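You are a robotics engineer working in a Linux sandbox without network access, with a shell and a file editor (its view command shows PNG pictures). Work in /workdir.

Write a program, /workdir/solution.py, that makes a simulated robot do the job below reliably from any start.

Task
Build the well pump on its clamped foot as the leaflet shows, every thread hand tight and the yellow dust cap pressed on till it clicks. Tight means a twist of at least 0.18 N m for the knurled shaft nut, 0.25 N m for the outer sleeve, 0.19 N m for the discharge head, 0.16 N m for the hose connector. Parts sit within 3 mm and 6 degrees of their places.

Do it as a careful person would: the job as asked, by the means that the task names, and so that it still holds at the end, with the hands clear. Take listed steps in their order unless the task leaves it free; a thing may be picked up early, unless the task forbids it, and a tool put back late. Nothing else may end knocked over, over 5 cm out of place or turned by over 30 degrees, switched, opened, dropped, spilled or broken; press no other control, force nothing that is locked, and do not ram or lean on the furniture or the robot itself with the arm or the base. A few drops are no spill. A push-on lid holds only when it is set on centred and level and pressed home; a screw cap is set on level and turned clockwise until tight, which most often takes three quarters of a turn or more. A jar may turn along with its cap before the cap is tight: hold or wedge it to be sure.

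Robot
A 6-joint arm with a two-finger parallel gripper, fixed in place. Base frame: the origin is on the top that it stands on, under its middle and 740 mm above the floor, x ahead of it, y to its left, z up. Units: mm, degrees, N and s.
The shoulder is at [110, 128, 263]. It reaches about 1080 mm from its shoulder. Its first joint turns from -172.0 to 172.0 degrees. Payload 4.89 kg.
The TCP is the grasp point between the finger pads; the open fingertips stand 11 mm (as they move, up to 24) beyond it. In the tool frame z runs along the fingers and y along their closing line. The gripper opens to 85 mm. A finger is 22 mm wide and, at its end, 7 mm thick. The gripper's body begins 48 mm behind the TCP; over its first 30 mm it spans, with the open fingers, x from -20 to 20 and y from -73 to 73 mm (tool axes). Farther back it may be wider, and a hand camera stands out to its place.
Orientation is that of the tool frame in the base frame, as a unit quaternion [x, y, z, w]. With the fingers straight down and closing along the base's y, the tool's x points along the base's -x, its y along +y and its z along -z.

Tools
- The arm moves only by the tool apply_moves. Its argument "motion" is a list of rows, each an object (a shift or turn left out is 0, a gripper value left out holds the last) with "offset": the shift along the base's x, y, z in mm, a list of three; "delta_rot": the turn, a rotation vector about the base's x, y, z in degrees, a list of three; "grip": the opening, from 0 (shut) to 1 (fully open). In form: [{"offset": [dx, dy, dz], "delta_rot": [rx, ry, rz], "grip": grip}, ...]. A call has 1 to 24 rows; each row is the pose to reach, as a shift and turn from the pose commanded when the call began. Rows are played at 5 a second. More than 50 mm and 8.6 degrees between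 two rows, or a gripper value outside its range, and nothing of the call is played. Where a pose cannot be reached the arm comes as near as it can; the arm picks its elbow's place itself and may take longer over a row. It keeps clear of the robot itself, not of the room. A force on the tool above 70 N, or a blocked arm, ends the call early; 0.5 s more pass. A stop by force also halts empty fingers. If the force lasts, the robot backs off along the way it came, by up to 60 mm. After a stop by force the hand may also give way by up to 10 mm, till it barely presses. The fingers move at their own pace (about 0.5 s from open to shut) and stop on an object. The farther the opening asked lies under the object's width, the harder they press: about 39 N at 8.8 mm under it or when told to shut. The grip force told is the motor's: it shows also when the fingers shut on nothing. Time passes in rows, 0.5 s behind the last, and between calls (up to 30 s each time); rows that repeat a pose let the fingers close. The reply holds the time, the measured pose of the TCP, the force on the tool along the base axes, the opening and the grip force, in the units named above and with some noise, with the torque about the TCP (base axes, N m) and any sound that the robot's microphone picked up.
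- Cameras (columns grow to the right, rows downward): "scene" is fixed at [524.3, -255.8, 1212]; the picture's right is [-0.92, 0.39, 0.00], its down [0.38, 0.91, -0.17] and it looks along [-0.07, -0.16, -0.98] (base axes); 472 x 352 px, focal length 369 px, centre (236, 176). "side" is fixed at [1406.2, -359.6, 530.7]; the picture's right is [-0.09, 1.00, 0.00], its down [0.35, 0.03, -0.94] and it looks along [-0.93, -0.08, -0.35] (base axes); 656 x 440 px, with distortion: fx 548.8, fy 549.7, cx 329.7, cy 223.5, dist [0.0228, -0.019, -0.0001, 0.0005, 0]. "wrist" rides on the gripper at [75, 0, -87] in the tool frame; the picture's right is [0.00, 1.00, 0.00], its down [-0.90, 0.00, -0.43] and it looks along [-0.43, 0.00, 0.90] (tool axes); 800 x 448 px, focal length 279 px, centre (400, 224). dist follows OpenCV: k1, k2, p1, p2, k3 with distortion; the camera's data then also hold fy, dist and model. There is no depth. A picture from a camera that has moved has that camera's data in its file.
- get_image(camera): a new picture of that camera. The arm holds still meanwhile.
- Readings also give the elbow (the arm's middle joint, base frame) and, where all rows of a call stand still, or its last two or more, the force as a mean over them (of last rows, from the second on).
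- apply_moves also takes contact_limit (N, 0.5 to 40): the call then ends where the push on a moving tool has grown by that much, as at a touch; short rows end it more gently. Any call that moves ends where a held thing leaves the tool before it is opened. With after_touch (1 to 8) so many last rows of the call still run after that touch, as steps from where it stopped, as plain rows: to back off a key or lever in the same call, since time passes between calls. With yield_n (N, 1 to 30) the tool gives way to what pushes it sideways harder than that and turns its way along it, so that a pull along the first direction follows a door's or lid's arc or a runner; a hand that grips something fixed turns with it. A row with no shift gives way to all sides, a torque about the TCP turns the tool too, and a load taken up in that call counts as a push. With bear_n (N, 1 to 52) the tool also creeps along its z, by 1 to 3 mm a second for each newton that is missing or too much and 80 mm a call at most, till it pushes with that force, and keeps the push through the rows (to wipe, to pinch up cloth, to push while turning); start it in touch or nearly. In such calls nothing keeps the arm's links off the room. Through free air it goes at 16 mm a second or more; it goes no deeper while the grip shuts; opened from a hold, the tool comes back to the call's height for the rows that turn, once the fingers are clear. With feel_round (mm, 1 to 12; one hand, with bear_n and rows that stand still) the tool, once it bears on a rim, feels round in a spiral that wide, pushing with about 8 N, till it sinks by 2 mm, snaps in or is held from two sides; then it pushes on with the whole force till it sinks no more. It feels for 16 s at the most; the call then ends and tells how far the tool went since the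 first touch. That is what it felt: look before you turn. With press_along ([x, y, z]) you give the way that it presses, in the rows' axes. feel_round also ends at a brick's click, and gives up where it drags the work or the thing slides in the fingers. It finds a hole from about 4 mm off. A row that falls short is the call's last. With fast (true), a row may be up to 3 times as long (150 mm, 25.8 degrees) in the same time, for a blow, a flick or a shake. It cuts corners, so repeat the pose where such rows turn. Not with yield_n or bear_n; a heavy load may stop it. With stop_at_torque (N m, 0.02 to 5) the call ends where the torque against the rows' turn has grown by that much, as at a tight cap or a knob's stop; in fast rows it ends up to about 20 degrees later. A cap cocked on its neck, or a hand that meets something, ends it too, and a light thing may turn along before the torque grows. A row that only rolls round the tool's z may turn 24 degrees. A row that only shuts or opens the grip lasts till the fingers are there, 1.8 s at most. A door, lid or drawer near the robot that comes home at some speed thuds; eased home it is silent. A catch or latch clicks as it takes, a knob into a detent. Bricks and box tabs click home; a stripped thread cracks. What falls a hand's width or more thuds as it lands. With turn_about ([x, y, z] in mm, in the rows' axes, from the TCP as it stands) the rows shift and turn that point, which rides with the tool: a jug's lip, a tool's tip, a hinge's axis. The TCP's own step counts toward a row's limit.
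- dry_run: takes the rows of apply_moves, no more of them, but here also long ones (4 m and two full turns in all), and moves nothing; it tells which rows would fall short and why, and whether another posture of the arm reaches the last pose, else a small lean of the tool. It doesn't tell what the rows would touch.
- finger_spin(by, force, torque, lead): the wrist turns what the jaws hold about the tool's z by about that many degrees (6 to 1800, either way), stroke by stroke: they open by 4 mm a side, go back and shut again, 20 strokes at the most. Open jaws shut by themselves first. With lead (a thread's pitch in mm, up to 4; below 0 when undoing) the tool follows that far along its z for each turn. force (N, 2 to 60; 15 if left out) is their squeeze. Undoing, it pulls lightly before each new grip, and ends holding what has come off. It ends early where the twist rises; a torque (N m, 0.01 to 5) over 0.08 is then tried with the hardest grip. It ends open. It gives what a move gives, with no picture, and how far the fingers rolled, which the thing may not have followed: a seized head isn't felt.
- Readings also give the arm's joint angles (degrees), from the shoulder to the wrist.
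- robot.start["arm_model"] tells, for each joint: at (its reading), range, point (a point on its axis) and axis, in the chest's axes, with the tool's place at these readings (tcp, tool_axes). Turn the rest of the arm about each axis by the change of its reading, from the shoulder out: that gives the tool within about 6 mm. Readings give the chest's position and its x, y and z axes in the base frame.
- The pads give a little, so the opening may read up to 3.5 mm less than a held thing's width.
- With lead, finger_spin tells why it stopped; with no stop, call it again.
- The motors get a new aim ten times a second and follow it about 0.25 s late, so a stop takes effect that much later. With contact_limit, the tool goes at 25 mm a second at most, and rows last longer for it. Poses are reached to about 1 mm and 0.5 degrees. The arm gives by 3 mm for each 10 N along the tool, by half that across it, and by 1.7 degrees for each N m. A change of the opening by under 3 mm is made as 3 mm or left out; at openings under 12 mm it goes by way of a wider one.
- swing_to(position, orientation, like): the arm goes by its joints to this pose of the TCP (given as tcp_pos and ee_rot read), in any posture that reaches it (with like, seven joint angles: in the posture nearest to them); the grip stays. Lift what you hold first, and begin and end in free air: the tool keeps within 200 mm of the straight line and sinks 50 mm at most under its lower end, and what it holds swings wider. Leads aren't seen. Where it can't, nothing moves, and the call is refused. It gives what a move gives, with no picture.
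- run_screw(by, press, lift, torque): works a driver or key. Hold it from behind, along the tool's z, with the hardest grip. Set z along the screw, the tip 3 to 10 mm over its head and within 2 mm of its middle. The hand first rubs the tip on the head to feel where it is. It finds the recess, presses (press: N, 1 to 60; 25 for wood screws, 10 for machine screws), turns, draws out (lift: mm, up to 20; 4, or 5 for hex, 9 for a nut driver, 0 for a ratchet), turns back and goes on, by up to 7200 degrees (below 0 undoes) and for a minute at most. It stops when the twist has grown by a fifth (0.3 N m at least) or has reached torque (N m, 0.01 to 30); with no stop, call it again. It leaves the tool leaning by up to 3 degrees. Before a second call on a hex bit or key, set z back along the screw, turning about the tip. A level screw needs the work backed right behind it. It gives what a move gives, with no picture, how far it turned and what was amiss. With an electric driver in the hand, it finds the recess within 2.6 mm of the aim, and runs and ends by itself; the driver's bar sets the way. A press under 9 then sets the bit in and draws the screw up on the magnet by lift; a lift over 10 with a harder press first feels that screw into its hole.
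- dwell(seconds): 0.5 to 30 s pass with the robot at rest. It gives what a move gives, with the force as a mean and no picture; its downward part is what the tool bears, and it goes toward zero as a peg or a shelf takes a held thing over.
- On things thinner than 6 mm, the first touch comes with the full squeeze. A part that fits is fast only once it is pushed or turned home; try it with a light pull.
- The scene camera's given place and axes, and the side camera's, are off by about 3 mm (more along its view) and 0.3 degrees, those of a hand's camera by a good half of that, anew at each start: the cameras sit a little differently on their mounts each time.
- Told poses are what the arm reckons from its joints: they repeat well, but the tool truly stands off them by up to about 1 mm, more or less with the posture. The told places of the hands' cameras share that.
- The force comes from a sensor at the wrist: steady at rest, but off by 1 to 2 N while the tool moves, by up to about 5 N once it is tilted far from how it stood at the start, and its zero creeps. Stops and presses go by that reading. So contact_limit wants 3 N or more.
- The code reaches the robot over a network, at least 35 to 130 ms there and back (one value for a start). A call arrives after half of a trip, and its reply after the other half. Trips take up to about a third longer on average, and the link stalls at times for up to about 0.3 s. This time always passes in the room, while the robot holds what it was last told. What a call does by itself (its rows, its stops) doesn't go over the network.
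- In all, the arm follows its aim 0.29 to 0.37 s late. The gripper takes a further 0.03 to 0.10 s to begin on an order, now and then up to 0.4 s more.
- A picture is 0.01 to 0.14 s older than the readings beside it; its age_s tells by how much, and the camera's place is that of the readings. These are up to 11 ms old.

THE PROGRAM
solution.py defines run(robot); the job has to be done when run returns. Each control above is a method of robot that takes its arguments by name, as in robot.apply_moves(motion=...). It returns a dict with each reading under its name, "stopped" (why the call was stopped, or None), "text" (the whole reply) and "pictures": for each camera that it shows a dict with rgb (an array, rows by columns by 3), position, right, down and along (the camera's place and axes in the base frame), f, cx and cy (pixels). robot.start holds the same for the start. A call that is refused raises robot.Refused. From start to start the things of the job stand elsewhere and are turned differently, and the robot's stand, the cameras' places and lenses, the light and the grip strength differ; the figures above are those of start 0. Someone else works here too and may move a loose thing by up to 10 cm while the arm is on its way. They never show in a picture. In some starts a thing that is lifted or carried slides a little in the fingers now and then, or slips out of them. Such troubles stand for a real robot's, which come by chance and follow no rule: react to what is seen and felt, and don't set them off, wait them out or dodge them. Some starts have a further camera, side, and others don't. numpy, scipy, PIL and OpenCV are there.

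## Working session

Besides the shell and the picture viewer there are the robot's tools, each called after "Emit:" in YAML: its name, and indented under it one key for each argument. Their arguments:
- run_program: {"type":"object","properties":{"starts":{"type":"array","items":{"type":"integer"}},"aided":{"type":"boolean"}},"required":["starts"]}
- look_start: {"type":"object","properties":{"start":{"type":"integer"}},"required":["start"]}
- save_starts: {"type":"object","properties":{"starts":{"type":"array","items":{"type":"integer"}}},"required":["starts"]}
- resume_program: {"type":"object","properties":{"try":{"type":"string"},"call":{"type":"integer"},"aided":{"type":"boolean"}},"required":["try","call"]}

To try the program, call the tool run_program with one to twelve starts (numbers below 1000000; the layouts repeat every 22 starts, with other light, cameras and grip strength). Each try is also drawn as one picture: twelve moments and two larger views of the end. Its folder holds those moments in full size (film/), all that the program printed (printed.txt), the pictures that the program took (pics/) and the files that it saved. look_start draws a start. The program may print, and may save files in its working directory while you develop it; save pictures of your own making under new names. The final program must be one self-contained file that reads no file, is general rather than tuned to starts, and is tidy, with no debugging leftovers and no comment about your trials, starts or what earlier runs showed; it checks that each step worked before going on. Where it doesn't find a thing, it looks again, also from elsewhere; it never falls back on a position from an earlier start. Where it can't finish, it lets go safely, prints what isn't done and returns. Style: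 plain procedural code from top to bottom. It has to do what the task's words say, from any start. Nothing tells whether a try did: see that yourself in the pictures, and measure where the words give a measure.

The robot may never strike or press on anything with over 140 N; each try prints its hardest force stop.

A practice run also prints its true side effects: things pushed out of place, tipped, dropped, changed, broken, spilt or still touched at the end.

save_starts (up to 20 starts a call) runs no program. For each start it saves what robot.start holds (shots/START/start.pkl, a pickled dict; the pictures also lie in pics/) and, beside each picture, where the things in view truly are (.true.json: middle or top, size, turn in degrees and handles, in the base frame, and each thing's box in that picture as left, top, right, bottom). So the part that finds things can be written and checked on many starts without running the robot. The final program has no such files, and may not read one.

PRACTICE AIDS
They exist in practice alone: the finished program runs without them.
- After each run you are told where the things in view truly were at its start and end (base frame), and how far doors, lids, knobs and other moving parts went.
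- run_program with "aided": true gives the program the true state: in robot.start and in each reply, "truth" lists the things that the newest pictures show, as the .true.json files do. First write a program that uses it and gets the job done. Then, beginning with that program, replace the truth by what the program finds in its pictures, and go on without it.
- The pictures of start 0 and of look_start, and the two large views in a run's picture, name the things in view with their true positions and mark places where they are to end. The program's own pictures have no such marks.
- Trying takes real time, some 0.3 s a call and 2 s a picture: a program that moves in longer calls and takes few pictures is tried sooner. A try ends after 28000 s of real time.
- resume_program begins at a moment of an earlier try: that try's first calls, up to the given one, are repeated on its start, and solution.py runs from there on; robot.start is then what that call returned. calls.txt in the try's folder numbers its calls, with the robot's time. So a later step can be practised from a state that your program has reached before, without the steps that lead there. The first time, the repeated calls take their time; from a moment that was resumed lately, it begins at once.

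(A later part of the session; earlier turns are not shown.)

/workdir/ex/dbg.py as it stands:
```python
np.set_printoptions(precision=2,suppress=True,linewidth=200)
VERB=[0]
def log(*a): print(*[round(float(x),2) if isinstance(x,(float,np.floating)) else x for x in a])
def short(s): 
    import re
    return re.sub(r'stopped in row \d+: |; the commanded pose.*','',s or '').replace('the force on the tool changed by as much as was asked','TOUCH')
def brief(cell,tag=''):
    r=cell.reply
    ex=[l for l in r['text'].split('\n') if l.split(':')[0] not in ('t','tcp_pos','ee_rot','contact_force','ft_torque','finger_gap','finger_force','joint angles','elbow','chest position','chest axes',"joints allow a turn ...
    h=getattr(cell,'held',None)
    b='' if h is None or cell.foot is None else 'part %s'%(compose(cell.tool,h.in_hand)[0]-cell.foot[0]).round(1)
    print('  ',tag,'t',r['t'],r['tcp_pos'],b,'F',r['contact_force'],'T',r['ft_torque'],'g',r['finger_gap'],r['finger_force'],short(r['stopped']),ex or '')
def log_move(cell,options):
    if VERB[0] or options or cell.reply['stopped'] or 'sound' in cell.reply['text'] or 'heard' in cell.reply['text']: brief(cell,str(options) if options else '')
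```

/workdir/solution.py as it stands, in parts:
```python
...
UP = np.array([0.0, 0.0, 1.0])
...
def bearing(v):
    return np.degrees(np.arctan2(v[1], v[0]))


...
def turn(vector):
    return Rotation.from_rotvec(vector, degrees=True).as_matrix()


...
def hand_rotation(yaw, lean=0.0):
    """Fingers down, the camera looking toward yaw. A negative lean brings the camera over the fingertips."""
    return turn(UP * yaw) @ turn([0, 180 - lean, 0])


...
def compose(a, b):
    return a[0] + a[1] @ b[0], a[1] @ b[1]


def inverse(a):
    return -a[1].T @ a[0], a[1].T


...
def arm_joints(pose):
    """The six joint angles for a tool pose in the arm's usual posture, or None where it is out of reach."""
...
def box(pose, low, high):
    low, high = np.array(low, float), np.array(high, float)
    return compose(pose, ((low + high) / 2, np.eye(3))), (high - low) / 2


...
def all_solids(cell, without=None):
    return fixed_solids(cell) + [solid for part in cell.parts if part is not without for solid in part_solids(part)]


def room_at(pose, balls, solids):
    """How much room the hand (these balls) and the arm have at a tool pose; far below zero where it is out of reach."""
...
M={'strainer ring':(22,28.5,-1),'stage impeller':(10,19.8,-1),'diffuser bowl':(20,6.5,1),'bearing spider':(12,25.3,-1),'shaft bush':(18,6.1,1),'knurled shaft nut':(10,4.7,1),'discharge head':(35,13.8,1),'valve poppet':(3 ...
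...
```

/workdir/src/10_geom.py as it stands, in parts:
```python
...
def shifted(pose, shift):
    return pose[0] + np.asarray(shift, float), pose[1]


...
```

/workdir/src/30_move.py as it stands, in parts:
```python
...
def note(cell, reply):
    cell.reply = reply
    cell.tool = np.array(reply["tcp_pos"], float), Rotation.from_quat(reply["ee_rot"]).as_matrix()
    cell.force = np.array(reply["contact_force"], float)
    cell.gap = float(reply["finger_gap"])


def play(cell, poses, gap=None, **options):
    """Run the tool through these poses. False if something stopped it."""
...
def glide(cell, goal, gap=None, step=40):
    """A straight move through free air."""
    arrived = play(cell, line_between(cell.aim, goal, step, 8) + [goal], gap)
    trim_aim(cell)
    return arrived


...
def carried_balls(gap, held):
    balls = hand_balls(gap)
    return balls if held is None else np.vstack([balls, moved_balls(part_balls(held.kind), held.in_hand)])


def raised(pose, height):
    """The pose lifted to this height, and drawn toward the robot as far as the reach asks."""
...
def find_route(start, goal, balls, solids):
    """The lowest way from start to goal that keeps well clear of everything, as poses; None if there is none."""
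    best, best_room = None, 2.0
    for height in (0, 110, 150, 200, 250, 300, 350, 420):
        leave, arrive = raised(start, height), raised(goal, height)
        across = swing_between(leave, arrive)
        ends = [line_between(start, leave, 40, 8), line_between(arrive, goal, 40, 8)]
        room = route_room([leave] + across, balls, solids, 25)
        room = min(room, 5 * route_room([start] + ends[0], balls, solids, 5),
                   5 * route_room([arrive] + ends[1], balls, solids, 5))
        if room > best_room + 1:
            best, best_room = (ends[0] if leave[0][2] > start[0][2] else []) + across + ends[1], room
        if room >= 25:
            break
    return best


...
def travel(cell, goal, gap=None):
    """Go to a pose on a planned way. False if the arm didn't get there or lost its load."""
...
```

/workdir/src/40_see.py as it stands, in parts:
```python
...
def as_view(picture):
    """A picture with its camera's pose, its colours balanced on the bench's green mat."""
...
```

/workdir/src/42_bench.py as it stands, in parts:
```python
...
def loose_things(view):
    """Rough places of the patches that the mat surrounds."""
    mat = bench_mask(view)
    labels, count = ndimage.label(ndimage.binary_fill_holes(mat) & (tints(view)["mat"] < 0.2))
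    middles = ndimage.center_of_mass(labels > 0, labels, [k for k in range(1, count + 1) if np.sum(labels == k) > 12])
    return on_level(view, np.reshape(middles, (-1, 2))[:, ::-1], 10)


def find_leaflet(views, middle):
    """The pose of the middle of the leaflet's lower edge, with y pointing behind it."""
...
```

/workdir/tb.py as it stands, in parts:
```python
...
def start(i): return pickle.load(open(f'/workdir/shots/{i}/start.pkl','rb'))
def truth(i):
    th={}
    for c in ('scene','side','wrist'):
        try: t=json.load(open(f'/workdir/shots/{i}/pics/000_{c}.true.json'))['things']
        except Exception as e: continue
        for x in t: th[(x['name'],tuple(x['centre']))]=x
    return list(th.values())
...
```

```bash
cd /workdir && cat ex/e2.py ex/res.py ex/run1.py; cat pr
```

```text
import cv2
K=np.array([-0.41,1.97,-0.67,-0.04,-0.04,0.02]); C=np.array([290.03,-430.49,0]); HEX=134.
Rot=Rotation; ndi=ndimage
KINDS={k.name:k for k in (RING,IMPELLER,BOWL,SPIDER,BUSH,NUT,SLEEVE,HEAD,POPPET,CONNECTOR,CAP)}
M={'strainer ring':(22,28.5,-1),'stage impeller':(10,19.8,-1),'diffuser bowl':(20,6.5,1),'bearing spider':(12,25.3,-1),'shaft bush':(18,6.1,1),'knurled shaft nut':(10,4.7,1),'discharge head':(35,13.8,1),'valve poppet':(33,4.8,-1),'outer sleeve':(124,29,-1),'dust cap':(18,13,-1),'hose connector':(43,8,1)}
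def make(robot,T=None):
    cell=SimpleNamespace(robot=robot,held=None,foot=standing_at(C[0],C[1],HEX),pump=[(36,0,22),(26,0,55),(6,0,152)],scenery=[],parts=[])
    note(cell,robot.start); cell.aim=cell.tool
    bl=np.array([481.3,-926,0]);br=np.array([199.6,-612.5,0]); u=unit(br-bl)
    fr=(bl,turn(UP*bearing(u))@turn([-29,0,0]))
    cell.scenery=[box(fr,(0,0,0),(422,100,305)),box((bl,turn(UP*bearing(u))),(-200,235,0),(1600,300,470))]
    for t in T or robot.start['truth']:
        k=KINDS[t['name']]; c=np.array(t['centre'])
        if np.linalg.norm((c-C)[:2])<5: continue
        if t['tilt']>45:
            a=heading({'outer sleeve':158,'hose connector':-134}[k.name]); pose=(c-a*k.height/2,frame_along(a))
        else: pose=standing_at(c[0],c[1],t['yaw'])
        cell.parts.append(SimpleNamespace(kind=k,pose=pose))
    cell.parts.append(SimpleNamespace(kind=CAP,pose=standing_at(437,-268)))
    return cell
def shot(cell): return corrected(cell.robot.get_image(camera='wrist')['pictures']['wrist'],K)
def locate(p,n,c,ws=(2.5,1.2,.8)):
    h,r,s=M[n]; z=c[2]+h; cc=np.array(c[:2],float)
    for ww in ws:
        uv=redges(p,cc,z,r,ww,s,minstep=5)
        if len(uv)<8: log('no edges'); return c
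        x,res=circfit(onzs(p,uv,z),cc,None if ww<1 else r); cc=x[:2]
    log('loc',n,x[:2]-c[:2],x[2:],(abs(res)<.2).sum()); return np.array([*cc,c[2]])
def pick(cell,part,leans,yaws=range(0,360,10),look=True,squeeze=12):
    o=grasp_options(cell,part,leans,yaws)[0]; log('PICK',part.kind.name,part.pose[0],o.yaw,o.lean,o.score)
    assert travel(cell,o.above,o.gap); glide(cell,o.above); p=shot(cell)
    if look: part.pose=(locate(p,part.kind.name,part.pose[0]),part.pose[1])
    pose,w=grasp_pose(part,o.yaw,o.lean)
    glide(cell,shifted(pose,(o.above[0]-o.pose[0])*.5)); feel_toward(cell,pose,6)
    set_gap(cell,max(0,w-squeeze)); play(cell,[cell.aim]); p=shot(cell)
    if look: part.pose=(locate(p,part.kind.name,part.pose[0]),part.pose[1])
    part.in_hand=compose(inverse(cell.tool),part.pose); cell.held=part; part.gap=o.gap; brief(cell,'gripped')
    glide(cell,o.above,step=20); return o
def tool_for(part,pose): return compose(pose,inverse(part.in_hand))
def best_spin(cell,part,zs,spins,at=C,solids=None):
    best=[]
    for s in spins:
        solids=[x for x in all_solids(cell,part)]
        r=min(room_at(tool_for(part,(at+UP*z,turn(UP*s))),hand_balls(part.gap),solids[:6]+[x for p in cell.parts if p is not part for x in part_solids(p)]) for z in zs)
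        R=tool_for(part,(at,turn(UP*s)))[1]
        best.append((min(r,20)-abs(wrap(bearing(R[:,1])-90+60))/30,s))
    return max(best)[1]
def held(cell): return compose(cell.tool,cell.held.in_hand)[0]
def release(cell,up=None):
    part=cell.held; set_gap(cell,part.gap); brief(cell,'open'); cell.held=None; cell.parts.remove(part)
    if up: glide(cell,(np.array([*cell.aim[0][:2],up]),cell.aim[1])); shot(cell)
def over(cell,part,z,spin):
    at=lambda z:tool_for(part,(C+UP*z,turn(UP*spin)))
    assert travel(cell,at(z+8)); glide(cell,at(z)); locate(shot(cell),part.kind.name,held(cell)); return at
def place(cell,part,seat,spins=range(0,360,15),limit=6,top=156):
    spin=best_spin(cell,part,(seat,top),spins); at=over(cell,part,top,spin)
    for k in range(3):
        feel_toward(cell,at(seat-4),limit)
        if held(cell)[2]<seat+2.5: break
        shot(cell); play(cell,[cell.aim]*2,bear_n=8,feel_round=2,press_along=[0,0,-1])
        if held(cell)[2]<seat+2.5: break
    return at
def press_impeller(cell,yaw,seat):
    R=hand_rotation(yaw,-30)
    at=lambda z:(C+UP*z-R@[-11,0,fingertip(20)],R)
    glide(cell,at(seat+28)); set_gap(cell,20)
    feel_toward(cell,at(seat),4); log('top at',cell.tool[0][2]-at(0)[0][2])
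    for k in range(5):
        play(cell,[shifted(cell.aim,-UP*3)]*3); brief(cell,'press %.1f'%(cell.tool[0][2]-at(0)[0][2]))
    glide(cell,at(165)); shot(cell)
def relocate(cell,part,xy,leans):
    pick(cell,part,leans,look=not is_lying(part)); at=np.array([*xy,0.])
    s=best_spin(cell,part,(0,40),range(0,360,15),at); goal=lambda z:tool_for(part,(at+UP*z,turn(UP*s)))
    assert travel(cell,goal(30)); glide(cell,goal(8)); feel_toward(cell,goal(-5),5); part.pose=compose(cell.tool,part.in_hand); log('set',part.pose[0])
    part.pose=(part.pose[0]*[1,1,0],turn(UP*s)); set_gap(cell,part.gap); cell.held=None; glide(cell,goal(50))
def get(cell,k):
    part=min([p for p in cell.parts if p.kind is k],key=lambda p:np.linalg.norm(p.pose[0]-C)); return part
def remake(robot,names=('outer sleeve','discharge head','valve poppet','hose connector')):
    T=[{'name':'valve poppet','centre':[127,-344,17],'yaw':-20,'tilt':0},{'name':'outer sleeve','centre':[304,-254,30],'yaw':158,'tilt':90},{'name':'discharge head','centre':[187,-392,18],'yaw':-48,'tilt':0},{'name':'hose connector','centre':[216,-314,16],'yaw':-44,'tilt':90}]
    cell=make(robot,[t for t in T if t['name'] in names] or T[:1]); cell.pump=[(36,0,22),(29,0,44),(26,0,134),(13,0,152)]
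    return cell
def spin(cell,**k):
    note(cell,cell.robot.finger_spin(**k)); cell.aim=cell.tool; brief(cell,'spin %s'%k)
def truths(cell,names):
    r=cell.robot.get_image(camera='wrist')
    for t in r.get('truth',[]):
        if any(n in t['name'] for n in names): print('   truth',{k:v for k,v in t.items() if k not in('box',)})
def twist_test(cell,name,steps,d=3):
    set_gap(cell,0); play(cell,[cell.aim]*2); R0=cell.tool[1]
    for k in range(steps):
        VERB[0]=0
        play(cell,[(cell.aim[0],turn(-UP*d)@cell.aim[1])]*3)
        y=[t['yaw'] for t in cell.robot.get_image(camera='wrist').get('truth',[]) if name in t['name']] if k%3==2 else ''
        brief(cell,'turn %.1f %s'%(turn_between(R0,cell.tool[1])[2],y))
def stand_up(cell,part,xy,leans=(-45,-30,-15)):
    t=bearing(part.pose[1][:,2])
    o=grasp_options(cell,part,leans,[t])[0]; log("PICK",o.yaw,o.lean,o.score)
    assert travel(cell,o.above,o.gap); glide(cell,o.above); shot(cell); brief(cell,'above')
    glide(cell,shifted(o.pose,(o.above[0]-o.pose[0])*.5)); feel_toward(cell,o.pose,6); shot(cell)
    set_gap(cell,0); play(cell,[cell.aim]*2); shot(cell); brief(cell,'gripped')
    part.in_hand=compose(inverse(cell.tool),part.pose); cell.held=part; part.gap=o.gap
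    glide(cell,shifted(o.pose,UP*45),step=20); play(cell,[cell.aim]*3); brief(cell,'lifted'); shot(cell); truths(cell,[part.kind.name])
    at=np.array([*xy,0.])
    s=best_spin(cell,part,(0,40),range(0,360,15),at); goal=lambda z:tool_for(part,(at+UP*z,turn(UP*s)))
    assert travel(cell,goal(30)); glide(cell,goal(12)); brief(cell,'upright'); shot(cell); truths(cell,[part.kind.name])
    feel_toward(cell,goal(-5),5); part.pose=compose(cell.tool,part.in_hand); log('set',part.pose[0])
    part.pose=(part.pose[0]*[1,1,0],turn(UP*s)); set_gap(cell,part.gap); cell.held=None; shot(cell);truths(cell,[part.kind.name]); glide(cell,shifted(cell.aim,-cell.aim[1][:,2]*60)); shot(cell)
def relay(cell,part,xy,t2):
    t=bearing(part.pose[1][:,2])
    o=grasp_options(cell,part,[0],[t,t+180])[0]; log("PICK",o.yaw,o.lean,o.score)
    assert travel(cell,o.above,o.gap); glide(cell,o.above); shot(cell); play(cell,[cell.aim]*3); brief(cell,'above')
    glide(cell,shifted(o.pose,(o.above[0]-o.pose[0])*.5)); feel_toward(cell,o.pose,6); shot(cell)
    set_gap(cell,0); play(cell,[cell.aim]*2); shot(cell); brief(cell,'gripped')
    part.in_hand=compose(inverse(cell.tool),part.pose); cell.held=part; part.gap=o.gap
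    glide(cell,shifted(o.pose,UP*45),step=20); play(cell,[cell.aim]*3); brief(cell,'lifted')
    a=heading(t2); pose=(np.array([*xy,part.pose[0][2]])-a*part.kind.height/2,frame_along(a))
    goal=lambda z:tool_for(part,shifted(pose,UP*z))
    assert travel(cell,goal(30)); glide(cell,goal(8)); feel_toward(cell,goal(-5),4); part.pose=pose
    set_gap(cell,part.gap); cell.held=None; glide(cell,goal(50)); shot(cell); truths(cell,[part.kind.name])
def run(robot):
    cell=make(robot)
    def take(k,lean):
        part=get(cell,k)
        if not grasp_options(cell,part,[lean],range(0,360,10)): relocate(cell,part,(480,-520),[0,15,30,45])
        pick(cell,part,[lean]); return part
    place(cell,take(RING,-25),22); release(cell,200)
    for k in range(4):
        part=take(IMPELLER,-25); seat=57+17*k
        spin=best_spin(cell,part,(seat,156),np.arange(0,360,60)+HEX); at=over(cell,part,156,spin)
        feel_toward(cell,at(seat-3),32); yaw=bearing(cell.tool[1][:,1])-90
        release(cell); press_impeller(cell,yaw,seat)
        place(cell,take(BOWL,-25),52+17*k); release(cell,200); cell.pump.append((26,0,72+17*k))
    place(cell,take(SPIDER,-25),120); release(cell,200)
    place(cell,take(BUSH,-25),122); release(cell,200)
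    part=take(NUT,0); at=over(cell,part,156,best_spin(cell,part,(140,156),range(0,360,15)))
    feel_toward(cell,at(135),5); shot(cell)
    print(part.in_hand)
#!/bin/bash
# print a run's log, shortened
cat runs/$(printf %03d $1)_*/printed.txt | sed -e 's/stopped in row [0-9]*: //; s/; the commanded pose.*//; s/the force on the tool changed by as much as was asked/TOUCH/; s/it sank and bears again, or is held from two sides/SANK/' | cut -c1-${2:-170}
```

View /workdir/start0/pics/000_scene.png

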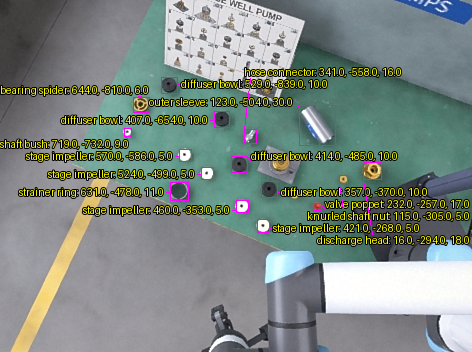

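View /workdir/shots/3/pics/000_wrist.png

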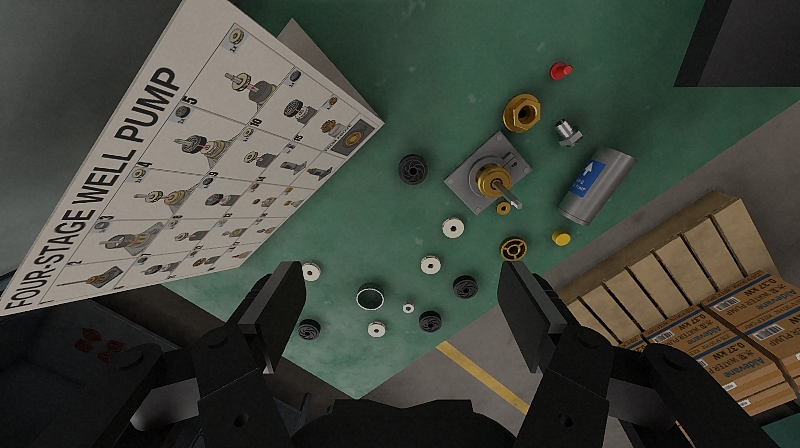

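```bash
cd /workdir && ls runs; du -sh runs shots; python3 -c "
import tb,json
print(json.dumps(tb.truth(3)[:3],indent=0)[:1500])
s=tb.start(3); print(s.keys()); print(s['pictures']['wrist'].keys())
for i in range(22):
    s=tb.start(i); T=tb.truth(i); print(i,s['tcp_pos'],len(T),list(s['pictures']), sorted(set(t['name'] for t in T if t['name'] in ('dust cap','pump foot','leaflet'))))
print(sorted(set(t['name'] for i in range(40) for t in tb.truth(i))))
"; df -h /workdir
```

```text
003_start4
004_start3
005_start3
006_start3
007_start3
008_start3
009_start3
010_start3
011_start3
012_start3
013_start3
014_start3
015_start3
016_start3
017_start3
018_start3
019_start3
020_start3
198M	runs
140M	shots
[
{
"name": "strainer ring",
"centre": [
556.0,
-651.0,
11.0
],
"size": [
58.0,
58.0,
22.0
],
"yaw": 57.0,
"tilt": 0,
"foot_top_z": [
0.0,
22.0
],
"box": [
357,
282,
384,
310
]
},
{
"name": "stage impeller",
"centre": [
479.0,
-524.0,
5.0
],
"size": [
40.0,
40.0,
10.0
],
"yaw": 86.0,
"tilt": 0,
"foot_top_z": [
0.0,
11.0
],
"box": [
421,
255,
441,
274
]
},
{
"name": "diffuser bowl",
"centre": [
534.0,
-447.0,
10.0
],
"size": [
51.0,
51.0,
20.0
],
"yaw": -149.0,
"tilt": 0,
"foot_top_z": [
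0.0,
20.0
],
"box": [
453,
275,
478,
299
]
}
]
dict_keys(['stopped', 'text', 't', 'tcp_pos', 'ee_rot', 'contact_force', 'ft_torque', 'finger_gap', 'finger_force', 'joint angles', 'elbow', 'chest position', 'chest axes', 'pictures', 'arm_model'])
dict_keys(['position', 'right', 'down', 'along', 'f', 'cx', 'cy', 'age_s', 'rgb'])
0 [611.2, -72.5, 365.1] 16 ['scene', 'wrist', 'side'] []
1 [195.3, -525.5, 408.1] 16 ['scene', 'wrist', 'side'] []
2 [318.5, -459.8, 376.6] 16 ['scene', 'wrist', 'side'] []
3 [228.9, -584.5, 401.1] 16 ['scene', 'wrist', 'side'] []
4 [241.5, -540.7, 389.8] 16 ['scene', 'wrist', 'side'] []
5 [433.2, -51.8, 348.3] 16 ['scene', 'wrist', 'side'] []
6 [321.8, -305.8, 382.8] 16 ['scene', 'wrist', 'side'] []
7 [-45.8, -557.8, 420.1] 16 ['scene', 'wrist', 'side'] []
8 [204.6, -460.4, 372.7] 16 ['scene', 'wrist', 'side'] []
9 [625.0, 54.3, 369.2] 16 ['scene', 'wrist', 'side'] []
10 [391.6, -317.5, 373.3] 16 ['scene', 'wrist', 'side'] []
11 [404.0, -172.6, 375.8] 16 ['scene', 'wrist', 'side'] []
12 [59.8, -432.8, 361.5] 16 ['scene', 'wrist', 'side'] []
13 [343.5, -421.2, 357.8] 16 ['scene', 'wrist', 'side'] []
14 [354.7, -260.0, 395.9] 16 ['scene', 'wrist', 'side'] []
15 [500.4, -52.5, 345.8] 16 ['scene', 'wrist', 'side'] []
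16 [411.8, -258.8, 359.3] 16 ['scene', 'wrist', 'side'] []
17 [402.9, -158.6, 423.4] 16 ['scene', 'wrist', 'side'] []
18 [392.6, -418.1, 358.2] 16 ['scene', 'wrist', 'side'] []
19 [164.3, -412.7, 345.3] 16 ['scene', 'wrist', 'side'] []
20 [296.0, -315.7, 392.3] 16 ['scene', 'wrist', 'side'] []
21 [460.8, -283.7, 399.2] 16 ['scene', 'wrist', 'side'] []
['bearing spider', 'diffuser bowl', 'discharge head', 'hose connector', 'knurled shaft nut', 'outer sleeve', 'shaft bush', 'stage impeller', 'strainer ring', 'valve poppet']
Filesystem      Size  Used Avail Use% Mounted on
/dev/vda        252G  1.8G   80G   3% /
```

```bash
cd /workdir && python3 - <<'E'
import tb,numpy as np
from scipy.spatial.transform import Rotation as R
for i in range(0,40,4):
    s=tb.start(i); p=s['pictures']['wrist']; M=R.from_quat(s['ee_rot']).as_matrix()
    print(i,(M.T@(np.array(p['position'])-s['tcp_pos'])).round(1),(M.T@np.array(p['along'])).round(3),p['f'],p['cx'],p['cy'],p['rgb'].shape, s['pictures']['scene']['rgb'].shape, s['pictures']['scene']['f'])
E
sed -i 's/MAT_COLOUR = .*/MAT_COLOUR = np.array([74.0, 116.0, 94.0])/' src/40_see.py
sed -i 's/(0, 110, 150, 200, 250, 300, 350, 420)/(0, 110, 150, 200, 250, 300, 350, 420, 520)/' src/30_move.py
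cat > src/44_survey.py <<'E'

# ---------------------------------------------------------------- looking about

def scenery_at(leaflet):
    """The leaflet on its stand and the partition behind it, as solids."""
    half, tall = LEAFLET_SIZE
    sheet = compose(leaflet, (np.zeros(3), turn([-LEAFLET_LEAN, 0, 0])))
    return [box(sheet, (-half - 8, -8, 0), (half + 8, 100, tall + 8)), box(leaflet, (-1200, 170, 0), (1200, 340, 450))]


def snap(cell):
    play(cell, [cell.aim] * 2)
    view = as_view(cell.robot.get_image(camera="wrist")["pictures"]["wrist"])
    view.camera = compose(view.told, cell.camera_error)
    return view


def viewpoints(cell, place, yaws, leans):
    """Tool poses that bring the hand camera to this place, best first."""
    balls, solids, found = carried_balls(cell.gap, cell.held), all_solids(cell, cell.held), []
    for lean in leans:
        for yaw in yaws:
            axes = hand_rotation(yaw, lean)
            pose = place - axes @ cell.mount[0], axes
            room = room_at(pose, balls, solids)
            if room > 12:
                found.append((min(room, 30) - np.abs(arm_joints(pose) - cell.reply["joint angles"][-1])[5] / 20, pose))
    return [pose for score, pose in sorted(found, key=lambda entry: -entry[0])]


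def survey_views(cell, spread):
    views = []
    across = bearing(cell.leaflet[1][:, 1])
    for x, y in ((-1, -1), (-1, 1), (0, 0), (1, 1), (1, -1)):
        for share in (1, 0.7, 0.4):
            place = cell.middle * [1, 1, 0] + cell.leaflet[1] @ [x * 230 * share, y * 80 * share, 0] * spread + UP * 440
            poses = viewpoints(cell, place, (across, across + 180), (-10,))
            if poses and travel(cell, poses[0]):
                views.append(snap(cell))
                break
    return views


def open_cell(robot):
    cell = SimpleNamespace(robot=robot, held=None, foot=None, pump=[], parts=[], camera_error=(np.zeros(3), np.eye(3)))
    note(cell, robot.start)
    cell.aim = cell.tool
    scene, wrist = as_view(robot.start["pictures"]["scene"]), as_view(robot.start["pictures"]["wrist"])
    cell.mount = compose(inverse(cell.tool), wrist.told)
    cell.middle = np.median(loose_things(scene), axis=0)
    cell.leaflet = find_leaflet([scene, wrist], cell.middle)
    cell.scenery = scenery_at(cell.leaflet)
    glide(cell, raised(cell.aim, 520), 85)
    return cell
E
cat > mk <<'E'
#!/bin/bash
cat src/*.py ex/dbg.py - > solution.py
E
./mk <<'E'
def run(robot):
    cell=open_cell(robot)
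    log('middle',cell.middle)
    v=survey_views(cell,1)
    log(len(v),[x.told[0] for x in v])
    robot.get_image(camera='scene')
E
python3 -c "import solution"
```

```text
0 [ 75.7  -0.6 -85.5] [-0.43  -0.001  0.903] 279.1 400.0 224.0 (448, 800, 3) (352, 472, 3) 369.0
4 [ 75.4   0.5 -86.2] [-0.43   0.     0.903] 279.1 400.0 224.0 (448, 800, 3) (352, 472, 3) 397.4
8 [ 75.3  -0.3 -85.5] [-0.431  0.     0.903] 279.1 400.0 224.0 (448, 800, 3) (352, 472, 3) 320.2
12 [ 74.3   0.  -85.2] [-0.429 -0.001  0.903] 279.1 400.0 224.0 (448, 800, 3) (352, 472, 3) 422.1
16 [ 74.7   0.3 -86.1] [-0.43   0.001  0.902] 279.1 400.0 224.0 (448, 800, 3) (352, 472, 3) 483.6
20 [ 75.8   0.4 -85.6] [-0.43  -0.001  0.903] 279.1 400.0 224.0 (448, 800, 3) (352, 472, 3) 388.4
24 [ 75.7   0.  -85.6] [-0.43   0.     0.903] 279.1 400.0 224.0 (448, 800, 3) (352, 472, 3) 476.3
28 [ 75.5   0.2 -85.5] [-0.429  0.001  0.903] 279.1 400.0 224.0 (448, 800, 3) (352, 472, 3) 315.0
32 [ 75.5  -1.  -85.9] [-0.431  0.001  0.902] 279.1 400.0 224.0 (448, 800, 3) (352, 472, 3) 388.4
36 [ 74.9   0.1 -85.5] [-0.43  -0.001  0.903] 279.1 400.0 224.0 (448, 800, 3) (352, 472, 3) 481.1
```

Emit:
run_program:
  starts: [35,36,0,1]
  aided: true

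```text
start 35: the program ran to its end; ended at 24 s after 18 calls; force stops 0; side effects: none; picture: runs/021_start35/film.png
truly, at the start (base frame, mm): strainer ring middle [341.0, -721.0, 11.0], turned 124.0 degrees; stage impeller middle [189.0, -683.0, 5.0], turned -89.0 degrees; diffuser bowl middle [462.0, -458.0, 10.0], turned 143.0 degrees; stage impeller middle [379.0, -332.0, 5.0], turned -54.0 degrees; diffuser bowl middle [249.0, -281.0, 10.0], turned 115.0 degrees; stage impeller middle [482.0, -654.0, 5.0], turned 117.0 degrees; diffuser bowl middle [321.0, -817.0, 10.0], turned -72.0 degrees; stage impeller middle [494.0, -807.0, 5.0], turned -112.0 degrees; diffuser bowl middle [244.0, -613.0, 10.0], turned 7.0 degrees; bearing spider middle [376.0, -519.0, 6.0], turned 119.0 degrees; shaft bush middle [471.0, -528.0, 9.0], turned -44.0 degrees; valve poppet middle [343.0, -87.0, 16.0], turned 151.0 degrees; knurled shaft nut middle [150.0, -354.0, 5.0], turned -39.0 degrees; outer sleeve middle [467.0, -324.0, 29.0], turned 78.0 degrees; discharge head middle [466.0, -212.0, 17.0], turned -55.0 degrees; hose connector middle [231.0, -496.0, 16.0], turned -26.0 degrees
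truly, at the end (base frame, mm): strainer ring middle [341.0, -721.0, 11.0], turned 124.0 degrees; stage impeller middle [189.0, -683.0, 5.0], turned -89.0 degrees; diffuser bowl middle [462.0, -458.0, 10.0], turned 143.0 degrees; stage impeller middle [379.0, -332.0, 5.0], turned -54.0 degrees; diffuser bowl middle [249.0, -281.0, 10.0], turned 115.0 degrees; stage impeller middle [482.0, -654.0, 5.0], turned 117.0 degrees; diffuser bowl middle [321.0, -817.0, 10.0], turned -72.0 degrees; stage impeller middle [494.0, -807.0, 5.0], turned -112.0 degrees; diffuser bowl middle [244.0, -613.0, 10.0], turned 7.0 degrees; bearing spider middle [376.0, -519.0, 6.0], turned 119.0 degrees; shaft bush middle [471.0, -528.0, 9.0], turned -44.0 degrees; valve poppet middle [343.0, -87.0, 16.0], turned 151.0 degrees; knurled shaft nut middle [150.0, -354.0, 5.0], turned -39.0 degrees; outer sleeve middle [467.0, -324.0, 29.0], turned 78.0 degrees; discharge head middle [466.0, -212.0, 17.0], turned -55.0 degrees; hose connector middle [231.0, -496.0, 16.0], turned -26.0 degrees
leaflet [ 100.47 -691.81   85.5 ] 1.17
middle [ 334.27 -515.51   10.  ]
5 [array([ 395.5, -752.5,  440.1]), array([ 236. , -739.5,  439.8]), array([ 333.1, -516.5,  439.6]), array([ 272.3, -281.1,  439.7]), array([ 431.6, -293.1,  439.3])]

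start 36: the program ran to its end; ended at 4 s after 2 calls; force stops 0; side effects: none; picture: runs/021_start36/film.png
truly, at the start (base frame, mm): strainer ring middle [261.0, -517.0, 11.0], turned 12.0 degrees; stage impeller middle [461.0, -516.0, 5.0], turned -50.0 degrees; diffuser bowl middle [319.0, -784.0, 10.0], turned 84.0 degrees; stage impeller middle [191.0, -659.0, 5.0], turned -39.0 degrees; diffuser bowl middle [367.0, -667.0, 10.0], turned -92.0 degrees; stage impeller middle [490.0, -431.0, 5.0], turned 165.0 degrees; diffuser bowl middle [191.0, -778.0, 10.0], turned 55.0 degrees; stage impeller middle [346.0, -920.0, 5.0], turned -52.0 degrees; diffuser bowl middle [371.0, -580.0, 10.0], turned 12.0 degrees; bearing spider middle [438.0, -908.0, 6.0], turned 22.0 degrees; shaft bush middle [417.0, -371.0, 9.0], turned 90.0 degrees; valve poppet middle [238.0, -384.0, 16.0], turned -88.0 degrees; knurled shaft nut middle [136.0, -492.0, 5.0], turned 63.0 degrees; outer sleeve middle [242.0, -221.0, 29.0], turned -77.0 degrees; discharge head middle [119.0, -342.0, 17.0], turned -159.0 degrees; hose connector middle [393.0, -115.0, 16.0], turned -83.0 degrees
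truly, at the end (base frame, mm): strainer ring middle [261.0, -517.0, 11.0], turned 12.0 degrees; stage impeller middle [461.0, -516.0, 5.0], turned -50.0 degrees; diffuser bowl middle [319.0, -784.0, 10.0], turned 84.0 degrees; stage impeller middle [191.0, -659.0, 5.0], turned -39.0 degrees; diffuser bowl middle [367.0, -667.0, 10.0], turned -92.0 degrees; stage impeller middle [490.0, -431.0, 5.0], turned 165.0 degrees; diffuser bowl middle [191.0, -778.0, 10.0], turned 55.0 degrees; stage impeller middle [346.0, -920.0, 5.0], turned -52.0 degrees; diffuser bowl middle [371.0, -580.0, 10.0], turned 12.0 degrees; bearing spider middle [438.0, -908.0, 6.0], turned 22.0 degrees; shaft bush middle [417.0, -371.0, 9.0], turned 90.0 degrees; valve poppet middle [238.0, -384.0, 16.0], turned -88.0 degrees; knurled shaft nut middle [136.0, -492.0, 5.0], turned 63.0 degrees; outer sleeve middle [242.0, -221.0, 29.0], turned -77.0 degrees; discharge head middle [119.0, -342.0, 17.0], turned -159.0 degrees; hose connector middle [393.0, -115.0, 16.0], turned -83.0 degrees
leaflet [  85.43 -693.18   85.5 ] 1.0
middle [ 349.23 -523.08   10.  ]
no route [-193.23 -725.6   466.56] [ 352.21 -753.98  342.79]
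no route [-193.23 -725.6   466.56] [ 451.16 -692.65  342.79]
no route [-193.23 -725.6   466.56] [ 432.65 -621.98  342.79]
no route [-193.23 -725.6   466.56] [ 310.17 -750.77  342.79]
no route [-193.23 -725.6   466.56] [ 339.51 -683.87  342.79]
no route [-193.23 -725.6   466.56] [ 368.84 -616.96  342.79]
no route [-193.23 -725.6   466.56] [ 407.96 -527.76  342.79]
no route [-193.23 -725.6   466.56] [ 407.96 -527.76  342.79]
no route [-193.23 -725.6   466.56] [ 407.96 -527.76  342.79]
no route [-193.23 -725.6   466.56] [ 346.26 -292.19  342.79]
no route [-193.23 -725.6   466.56] [ 364.77 -362.86  342.79]
no route [-193.23 -725.6   466.56] [ 383.28 -433.53  342.79]
no route [-193.23 -725.6   466.56] [ 505.76 -304.74  342.79]
no route [-193.23 -725.6   466.56] [ 476.42 -371.65  342.79]
no route [-193.23 -725.6   466.56] [ 447.08 -438.55  342.79]
0 []

start 0: the program ran to its end; ended at 21 s after 17 calls; force stops 0; side effects: none; picture: runs/021_start0/film.png
truly, at the start (base frame, mm): strainer ring middle [631.0, -478.0, 11.0], turned -64.0 degrees; stage impeller middle [460.0, -353.0, 5.0], turned -10.0 degrees; diffuser bowl middle [414.0, -485.0, 10.0], turned 84.0 degrees; stage impeller middle [421.0, -268.0, 5.0], turned 22.0 degrees; diffuser bowl middle [357.0, -370.0, 10.0], turned 25.0 degrees; stage impeller middle [524.0, -499.0, 5.0], turned -146.0 degrees; diffuser bowl middle [407.0, -654.0, 10.0], turned -60.0 degrees; stage impeller middle [570.0, -586.0, 5.0], turned 144.0 degrees; diffuser bowl middle [529.0, -839.0, 10.0], turned 61.0 degrees; bearing spider middle [644.0, -810.0, 6.0], turned 80.0 degrees; shaft bush middle [719.0, -732.0, 9.0], turned 76.0 degrees; valve poppet middle [232.0, -257.0, 17.0], turned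 -82.0 degrees; knurled shaft nut middle [115.0, -305.0, 5.0], turned -1.0 degrees; outer sleeve middle [123.0, -504.0, 30.0], turned -168.0 degrees; discharge head middle [16.0, -294.0, 18.0], turned 171.0 degrees; hose connector middle [341.0, -558.0, 16.0], turned -56.0 degrees
truly, at the end (base frame, mm): strainer ring middle [631.0, -478.0, 11.0], turned -64.0 degrees; stage impeller middle [460.0, -353.0, 5.0], turned -10.0 degrees; diffuser bowl middle [414.0, -485.0, 10.0], turned 84.0 degrees; stage impeller middle [421.0, -268.0, 5.0], turned 22.0 degrees; diffuser bowl middle [357.0, -370.0, 10.0], turned 25.0 degrees; stage impeller middle [524.0, -499.0, 5.0], turned -146.0 degrees; diffuser bowl middle [407.0, -654.0, 10.0], turned -60.0 degrees; stage impeller middle [570.0, -586.0, 5.0], turned 144.0 degrees; diffuser bowl middle [529.0, -839.0, 10.0], turned 61.0 degrees; bearing spider middle [644.0, -810.0, 6.0], turned 80.0 degrees; shaft bush middle [719.0, -732.0, 9.0], turned 76.0 degrees; valve poppet middle [232.0, -257.0, 17.0], turned -82.0 degrees; knurled shaft nut middle [115.0, -305.0, 5.0], turned -1.0 degrees; outer sleeve middle [123.0, -504.0, 30.0], turned -168.0 degrees; discharge head middle [16.0, -294.0, 18.0], turned 171.0 degrees; hose connector middle [341.0, -558.0, 16.0], turned -56.0 degrees
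leaflet [ 363.12 -773.74  136.5 ] 1.13
middle [ 416.82 -479.94   10.  ]
5 [array([ 638.1, -579.5,  439.7]), array([ 527.6, -695.5,  439.9]), array([ 416.2, -479.4,  439.9]), array([ 195.6, -378.7,  439.7]), array([ 305.1, -263.1,  439.9])]

start 1: the program ran to its end; ended at 21 s after 17 calls; force stops 0; side effects: none; picture: runs/021_start1/film.png
truly, at the start (base frame, mm): strainer ring middle [633.0, -300.0, 11.0], turned -42.0 degrees; stage impeller middle [383.0, -359.0, 5.0], turned -46.0 degrees; diffuser bowl middle [269.0, -315.0, 10.0], turned 38.0 degrees; stage impeller middle [430.0, -481.0, 5.0], turned 144.0 degrees; diffuser bowl middle [401.0, -174.0, 10.0], turned -79.0 degrees; stage impeller middle [561.0, -414.0, 5.0], turned -65.0 degrees; diffuser bowl middle [685.0, -384.0, 10.0], turned 76.0 degrees; stage impeller middle [517.0, -517.0, 5.0], turned 129.0 degrees; diffuser bowl middle [463.0, -311.0, 10.0], turned 47.0 degrees; bearing spider middle [614.0, -520.0, 6.0], turned -30.0 degrees; shaft bush middle [421.0, -569.0, 9.0], turned 170.0 degrees; valve poppet middle [375.0, -23.0, 17.0], turned 122.0 degrees; knurled shaft nut middle [402.0, -420.0, 5.0], turned 122.0 degrees; outer sleeve middle [213.0, -182.0, 30.0], turned -51.0 degrees; discharge head middle [295.0, -76.0, 18.0], turned -104.0 degrees; hose connector middle [183.0, -377.0, 16.0], turned 51.0 degrees
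truly, at the end (base frame, mm): strainer ring middle [633.0, -300.0, 11.0], turned -42.0 degrees; stage impeller middle [383.0, -359.0, 5.0], turned -46.0 degrees; diffuser bowl middle [269.0, -315.0, 10.0], turned 38.0 degrees; stage impeller middle [430.0, -481.0, 5.0], turned 144.0 degrees; diffuser bowl middle [401.0, -174.0, 10.0], turned -79.0 degrees; stage impeller middle [561.0, -414.0, 5.0], turned -65.0 degrees; diffuser bowl middle [685.0, -384.0, 10.0], turned 76.0 degrees; stage impeller middle [517.0, -517.0, 5.0], turned 129.0 degrees; diffuser bowl middle [463.0, -311.0, 10.0], turned 47.0 degrees; bearing spider middle [614.0, -520.0, 6.0], turned -30.0 degrees; shaft bush middle [421.0, -569.0, 9.0], turned 170.0 degrees; valve poppet middle [375.0, -23.0, 17.0], turned 122.0 degrees; knurled shaft nut middle [402.0, -420.0, 5.0], turned 122.0 degrees; outer sleeve middle [213.0, -182.0, 30.0], turned -51.0 degrees; discharge head middle [295.0, -76.0, 18.0], turned -104.0 degrees; hose connector middle [183.0, -377.0, 16.0], turned 51.0 degrees
leaflet [ 259.02 -516.9   135.75] 2.24
middle [ 417.72 -339.3    10.  ]
5 [array([ 638.2, -442. ,  440.3]), array([ 527.5, -556.7,  439.8]), array([ 419. , -339.6,  439.7]), array([ 198. , -236.5,  439.7]), array([ 309.3, -121.3,  440.3])]
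```

```bash
cd /workdir && ls runs/021_start36 runs/021_start36/*/; cat runs/021_start36/calls.txt; python3 -c "
import tb
s=tb.start(36); print(s['text']); s=tb.start(35); print(s['text'])"
```

```text
runs/021_start36:
calls.txt
film
film.png
pics
printed.txt
solution.py

runs/021_start36/film/:
00_0s.png
01_0s.png
02_0s.png
03_4s.png
04_4s.png
05_4s.png
06_4s.png
07_4s.png
08_4s.png
09_4s.png
10_4s.png
11_4s.png

runs/021_start36/pics/:
000_scene.json
000_scene.png
000_side.json
000_side.png
000_wrist.json
000_wrist.png
002_scene.json
002_scene.png
1 1.5 s apply_moves
2 3.8 s get_image
t: 0.0
tcp_pos: [-201.5, -748.9, 379.1]
ee_rot: [0.001, 1.0, 0.0, 0.0]
contact_force: [0.0, 0.0, 0.0]
ft_torque: [0.0, 0.0, 0.0]
finger_gap: 85.2
finger_force: 0.2
joint angles: [-119.0, 43.7, 0.0, 38.9, 82.6, 90.0, -118.9]
elbow: [-75.9, -260.1, 569.9]
chest position: [-0.1, 0.3, 262.9]
chest axes: [[1.0, -0.0002, 0.0], [0.0002, 1.0, 0.0], [0.0, 0.0, 1.0]]
t: 0.0
tcp_pos: [-187.0, -752.2, 443.2]
ee_rot: [0.0, 1.0, 0.001, 0.0]
contact_force: [0.0, 0.0, 0.0]
ft_torque: [0.0, 0.0, 0.0]
finger_gap: 85.0
finger_force: 0.1
joint angles: [-117.9, 47.4, 0.0, 22.4, 69.8, 90.0, -117.9]
elbow: [-79.9, -279.1, 550.0]
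chest position: [0.1, 0.5, 263.0]
chest axes: [[1.0, -0.0002, 0.0], [0.0002, 1.0, 0.0], [0.0, 0.0, 1.0]]
```

View /workdir/runs/021_start36/film.png

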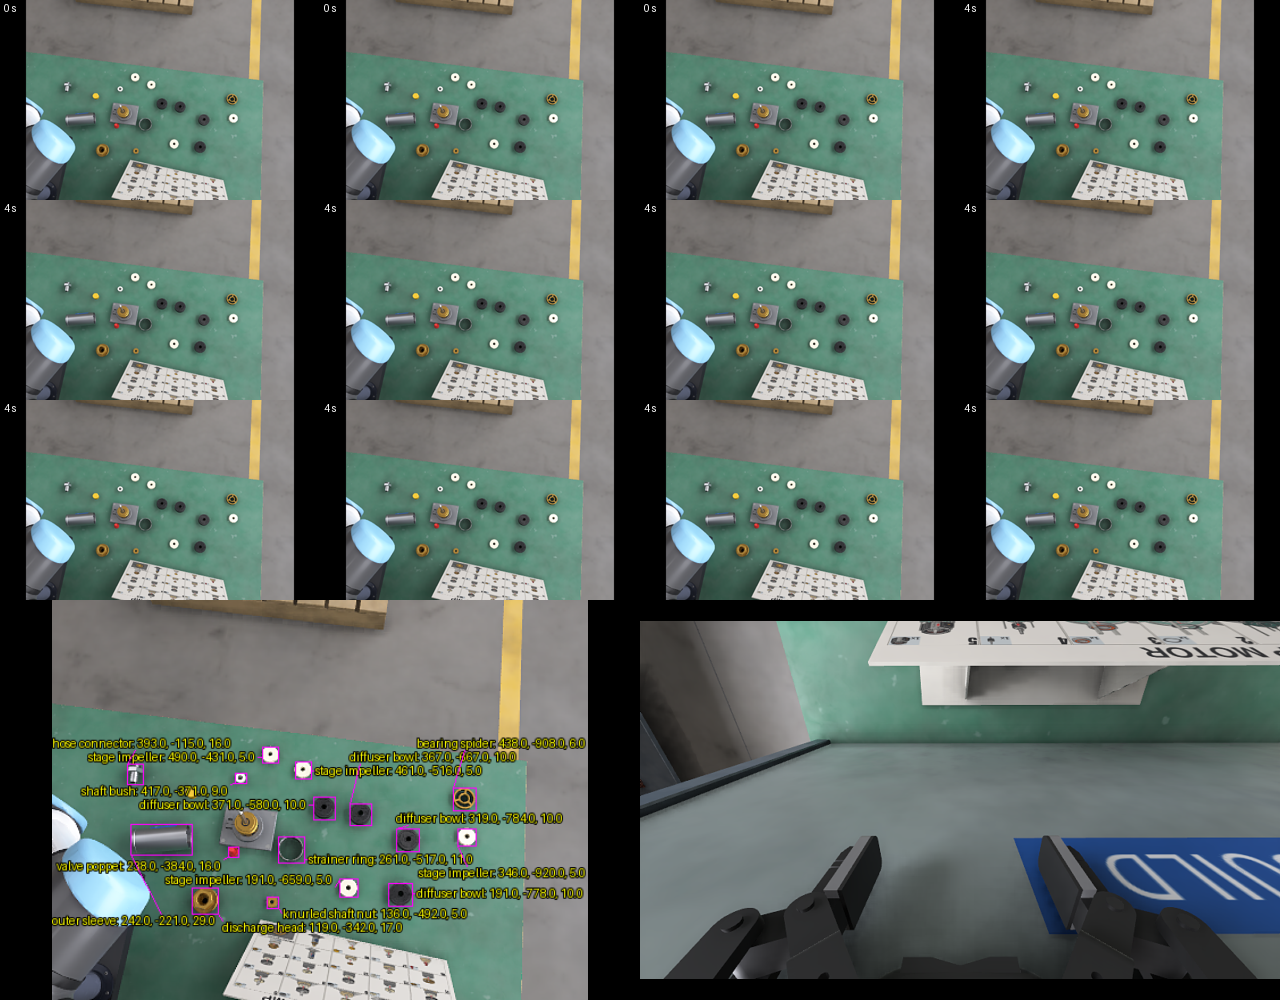

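```bash
cd /workdir && ./mk <<'E'
def run(robot):
    cell = SimpleNamespace(robot=robot, held=None, foot=None)
    note(cell, robot.start); cell.aim=cell.tool
    g=raised(cell.aim,520); print(g[0],arm_joints(g))
    for k in range(4):
        play(cell,[shifted(cell.aim,UP*15)]*3); print(cell.reply['text'])
    glide(cell,g); print(cell.reply['text'])
E
```

```text
(no output)
```

Emit:
run_program:
  starts: [36]
  aided: true

```text
start 36: the program ran to its end; ended at 7 s after 5 calls; force stops 0; side effects: none; picture: runs/022_start36/film.png
truly, at the start (base frame, mm): strainer ring middle [261.0, -517.0, 11.0], turned 12.0 degrees; stage impeller middle [461.0, -516.0, 5.0], turned -50.0 degrees; diffuser bowl middle [319.0, -784.0, 10.0], turned 84.0 degrees; stage impeller middle [191.0, -659.0, 5.0], turned -39.0 degrees; diffuser bowl middle [367.0, -667.0, 10.0], turned -92.0 degrees; stage impeller middle [490.0, -431.0, 5.0], turned 165.0 degrees; diffuser bowl middle [191.0, -778.0, 10.0], turned 55.0 degrees; stage impeller middle [346.0, -920.0, 5.0], turned -52.0 degrees; diffuser bowl middle [371.0, -580.0, 10.0], turned 12.0 degrees; bearing spider middle [438.0, -908.0, 6.0], turned 22.0 degrees; shaft bush middle [417.0, -371.0, 9.0], turned 90.0 degrees; valve poppet middle [238.0, -384.0, 16.0], turned -88.0 degrees; knurled shaft nut middle [136.0, -492.0, 5.0], turned 63.0 degrees; outer sleeve middle [242.0, -221.0, 29.0], turned -77.0 degrees; discharge head middle [119.0, -342.0, 17.0], turned -159.0 degrees; hose connector middle [393.0, -115.0, 16.0], turned -83.0 degrees
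truly, at the end (base frame, mm): strainer ring middle [261.0, -517.0, 11.0], turned 12.0 degrees; stage impeller middle [461.0, -516.0, 5.0], turned -50.0 degrees; diffuser bowl middle [319.0, -784.0, 10.0], turned 84.0 degrees; stage impeller middle [191.0, -659.0, 5.0], turned -39.0 degrees; diffuser bowl middle [367.0, -667.0, 10.0], turned -92.0 degrees; stage impeller middle [490.0, -431.0, 5.0], turned 165.0 degrees; diffuser bowl middle [191.0, -778.0, 10.0], turned 55.0 degrees; stage impeller middle [346.0, -920.0, 5.0], turned -52.0 degrees; diffuser bowl middle [371.0, -580.0, 10.0], turned 12.0 degrees; bearing spider middle [438.0, -908.0, 6.0], turned 22.0 degrees; shaft bush middle [417.0, -371.0, 9.0], turned 90.0 degrees; valve poppet middle [238.0, -384.0, 16.0], turned -88.0 degrees; knurled shaft nut middle [136.0, -492.0, 5.0], turned 63.0 degrees; outer sleeve middle [242.0, -221.0, 29.0], turned -77.0 degrees; discharge head middle [119.0, -342.0, 17.0], turned -159.0 degrees; hose connector middle [393.0, -115.0, 16.0], turned -83.0 degrees
[-188.31 -711.14  520.  ] [-119.5    46.34   12.03   58.37   90.   -119.38]
t: 1.3
tcp_pos: [-201.2, -749.2, 394.1]
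ee_rot: [0.001, 1.0, 0.0, 0.0]
contact_force: [-0.9, -0.5, -0.2]
mean force: [-0.82, -0.3, 0.12]
ft_torque: [0.07, -0.12, -0.02]
finger_gap: 85.2
finger_force: 0.1
joint angles: [-119.0, 44.1, 0.0, 35.9, 80.0, 90.0, -118.8]
elbow: [-77.0, -262.0, 568.0]
joints allow a turn about the tool's z of: [290.0, -50.0]
chest position: [-0.1, -0.2, 262.9]
chest axes: [[1.0, 0.0, 0.0], [0.0, 1.0, 0.0], [0.0, 0.0, 1.0]]
t: 2.6
tcp_pos: [-201.3, -749.3, 408.6]
ee_rot: [0.001, 1.0, 0.0, 0.0]
contact_force: [-1.4, -0.2, -0.3]
mean force: [-1.38, 0.03, 0.03]
ft_torque: [0.03, -0.2, -0.02]
finger_gap: 85.2
finger_force: 0.1
joint angles: [-119.0, 44.9, 0.0, 32.4, 77.2, 90.0, -118.8]
elbow: [-78.8, -266.1, 564.0]
joints allow a turn about the tool's z of: [290.0, -50.0]
chest position: [-0.1, -0.2, 262.9]
chest axes: [[1.0, 0.0, 0.0], [0.0, 1.0, 0.0], [0.0, 0.0, 1.0]]
t: 4.0
tcp_pos: [-201.2, -749.5, 423.7]
ee_rot: [0.001, 1.0, 0.0, 0.0]
contact_force: [-0.7, -0.3, 0.3]
mean force: [-0.48, 0.13, 0.47]
ft_torque: [0.02, -0.08, -0.01]
finger_gap: 85.2
finger_force: 0.1
joint angles: [-119.0, 45.8, 0.0, 28.3, 74.2, 90.0, -118.8]
elbow: [-81.1, -270.0, 558.9]
joints allow a turn about the tool's z of: [290.0, -50.0]
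chest position: [-0.1, -0.2, 262.9]
chest axes: [[1.0, 0.0, 0.0], [0.0, 1.0, 0.0], [0.0, 0.0, 1.0]]
t: 5.3
tcp_pos: [-201.1, -749.5, 439.2]
ee_rot: [0.001, 1.0, 0.0, 0.0]
contact_force: [-0.9, 0.4, 0.0]
mean force: [-0.51, 0.44, 0.12]
ft_torque: [-0.05, -0.12, -0.01]
finger_gap: 85.2
finger_force: 0.0
joint angles: [-119.0, 47.3, 0.0, 23.3, 70.6, 90.0, -118.8]
elbow: [-85.0, -277.1, 551.2]
joints allow a turn about the tool's z of: [290.0, -50.0]
chest position: [-0.1, -0.2, 262.9]
chest axes: [[1.0, 0.0, 0.0], [0.0, 1.0, 0.0], [0.0, 0.0, 1.0]]
t: 6.8
tcp_pos: [-188.3, -711.7, 519.5]
ee_rot: [0.001, 1.0, -0.001, 0.0]
contact_force: [-0.4, -0.5, 0.5]
ft_torque: [0.06, -0.05, -0.01]
finger_gap: 85.2
finger_force: 0.1
joint angles: [-119.5, 46.4, 0.0, 12.0, 58.5, 90.0, -119.4]
elbow: [-85.0, -271.1, 555.9]
joints allow a turn about the tool's z of: [290.0, -50.0]
chest position: [-0.1, -0.2, 262.9]
chest axes: [[1.0, 0.0, 0.0], [0.0, 1.0, 0.0], [0.0, 0.0, 1.0]]
```

```bash
cd /workdir && ./mk <<'E'
def run(robot):
    cell = SimpleNamespace(robot=robot, held=None, foot=None)
    note(cell, robot.start); cell.aim=cell.tool
    g=raised(cell.aim,520); print(g[0],arm_joints(g))
    glide(cell,g,85); print(cell.reply['text'])
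    note(cell,robot.dwell(seconds=1)); print(cell.reply['text'])
E
```

```text
(no output)
```

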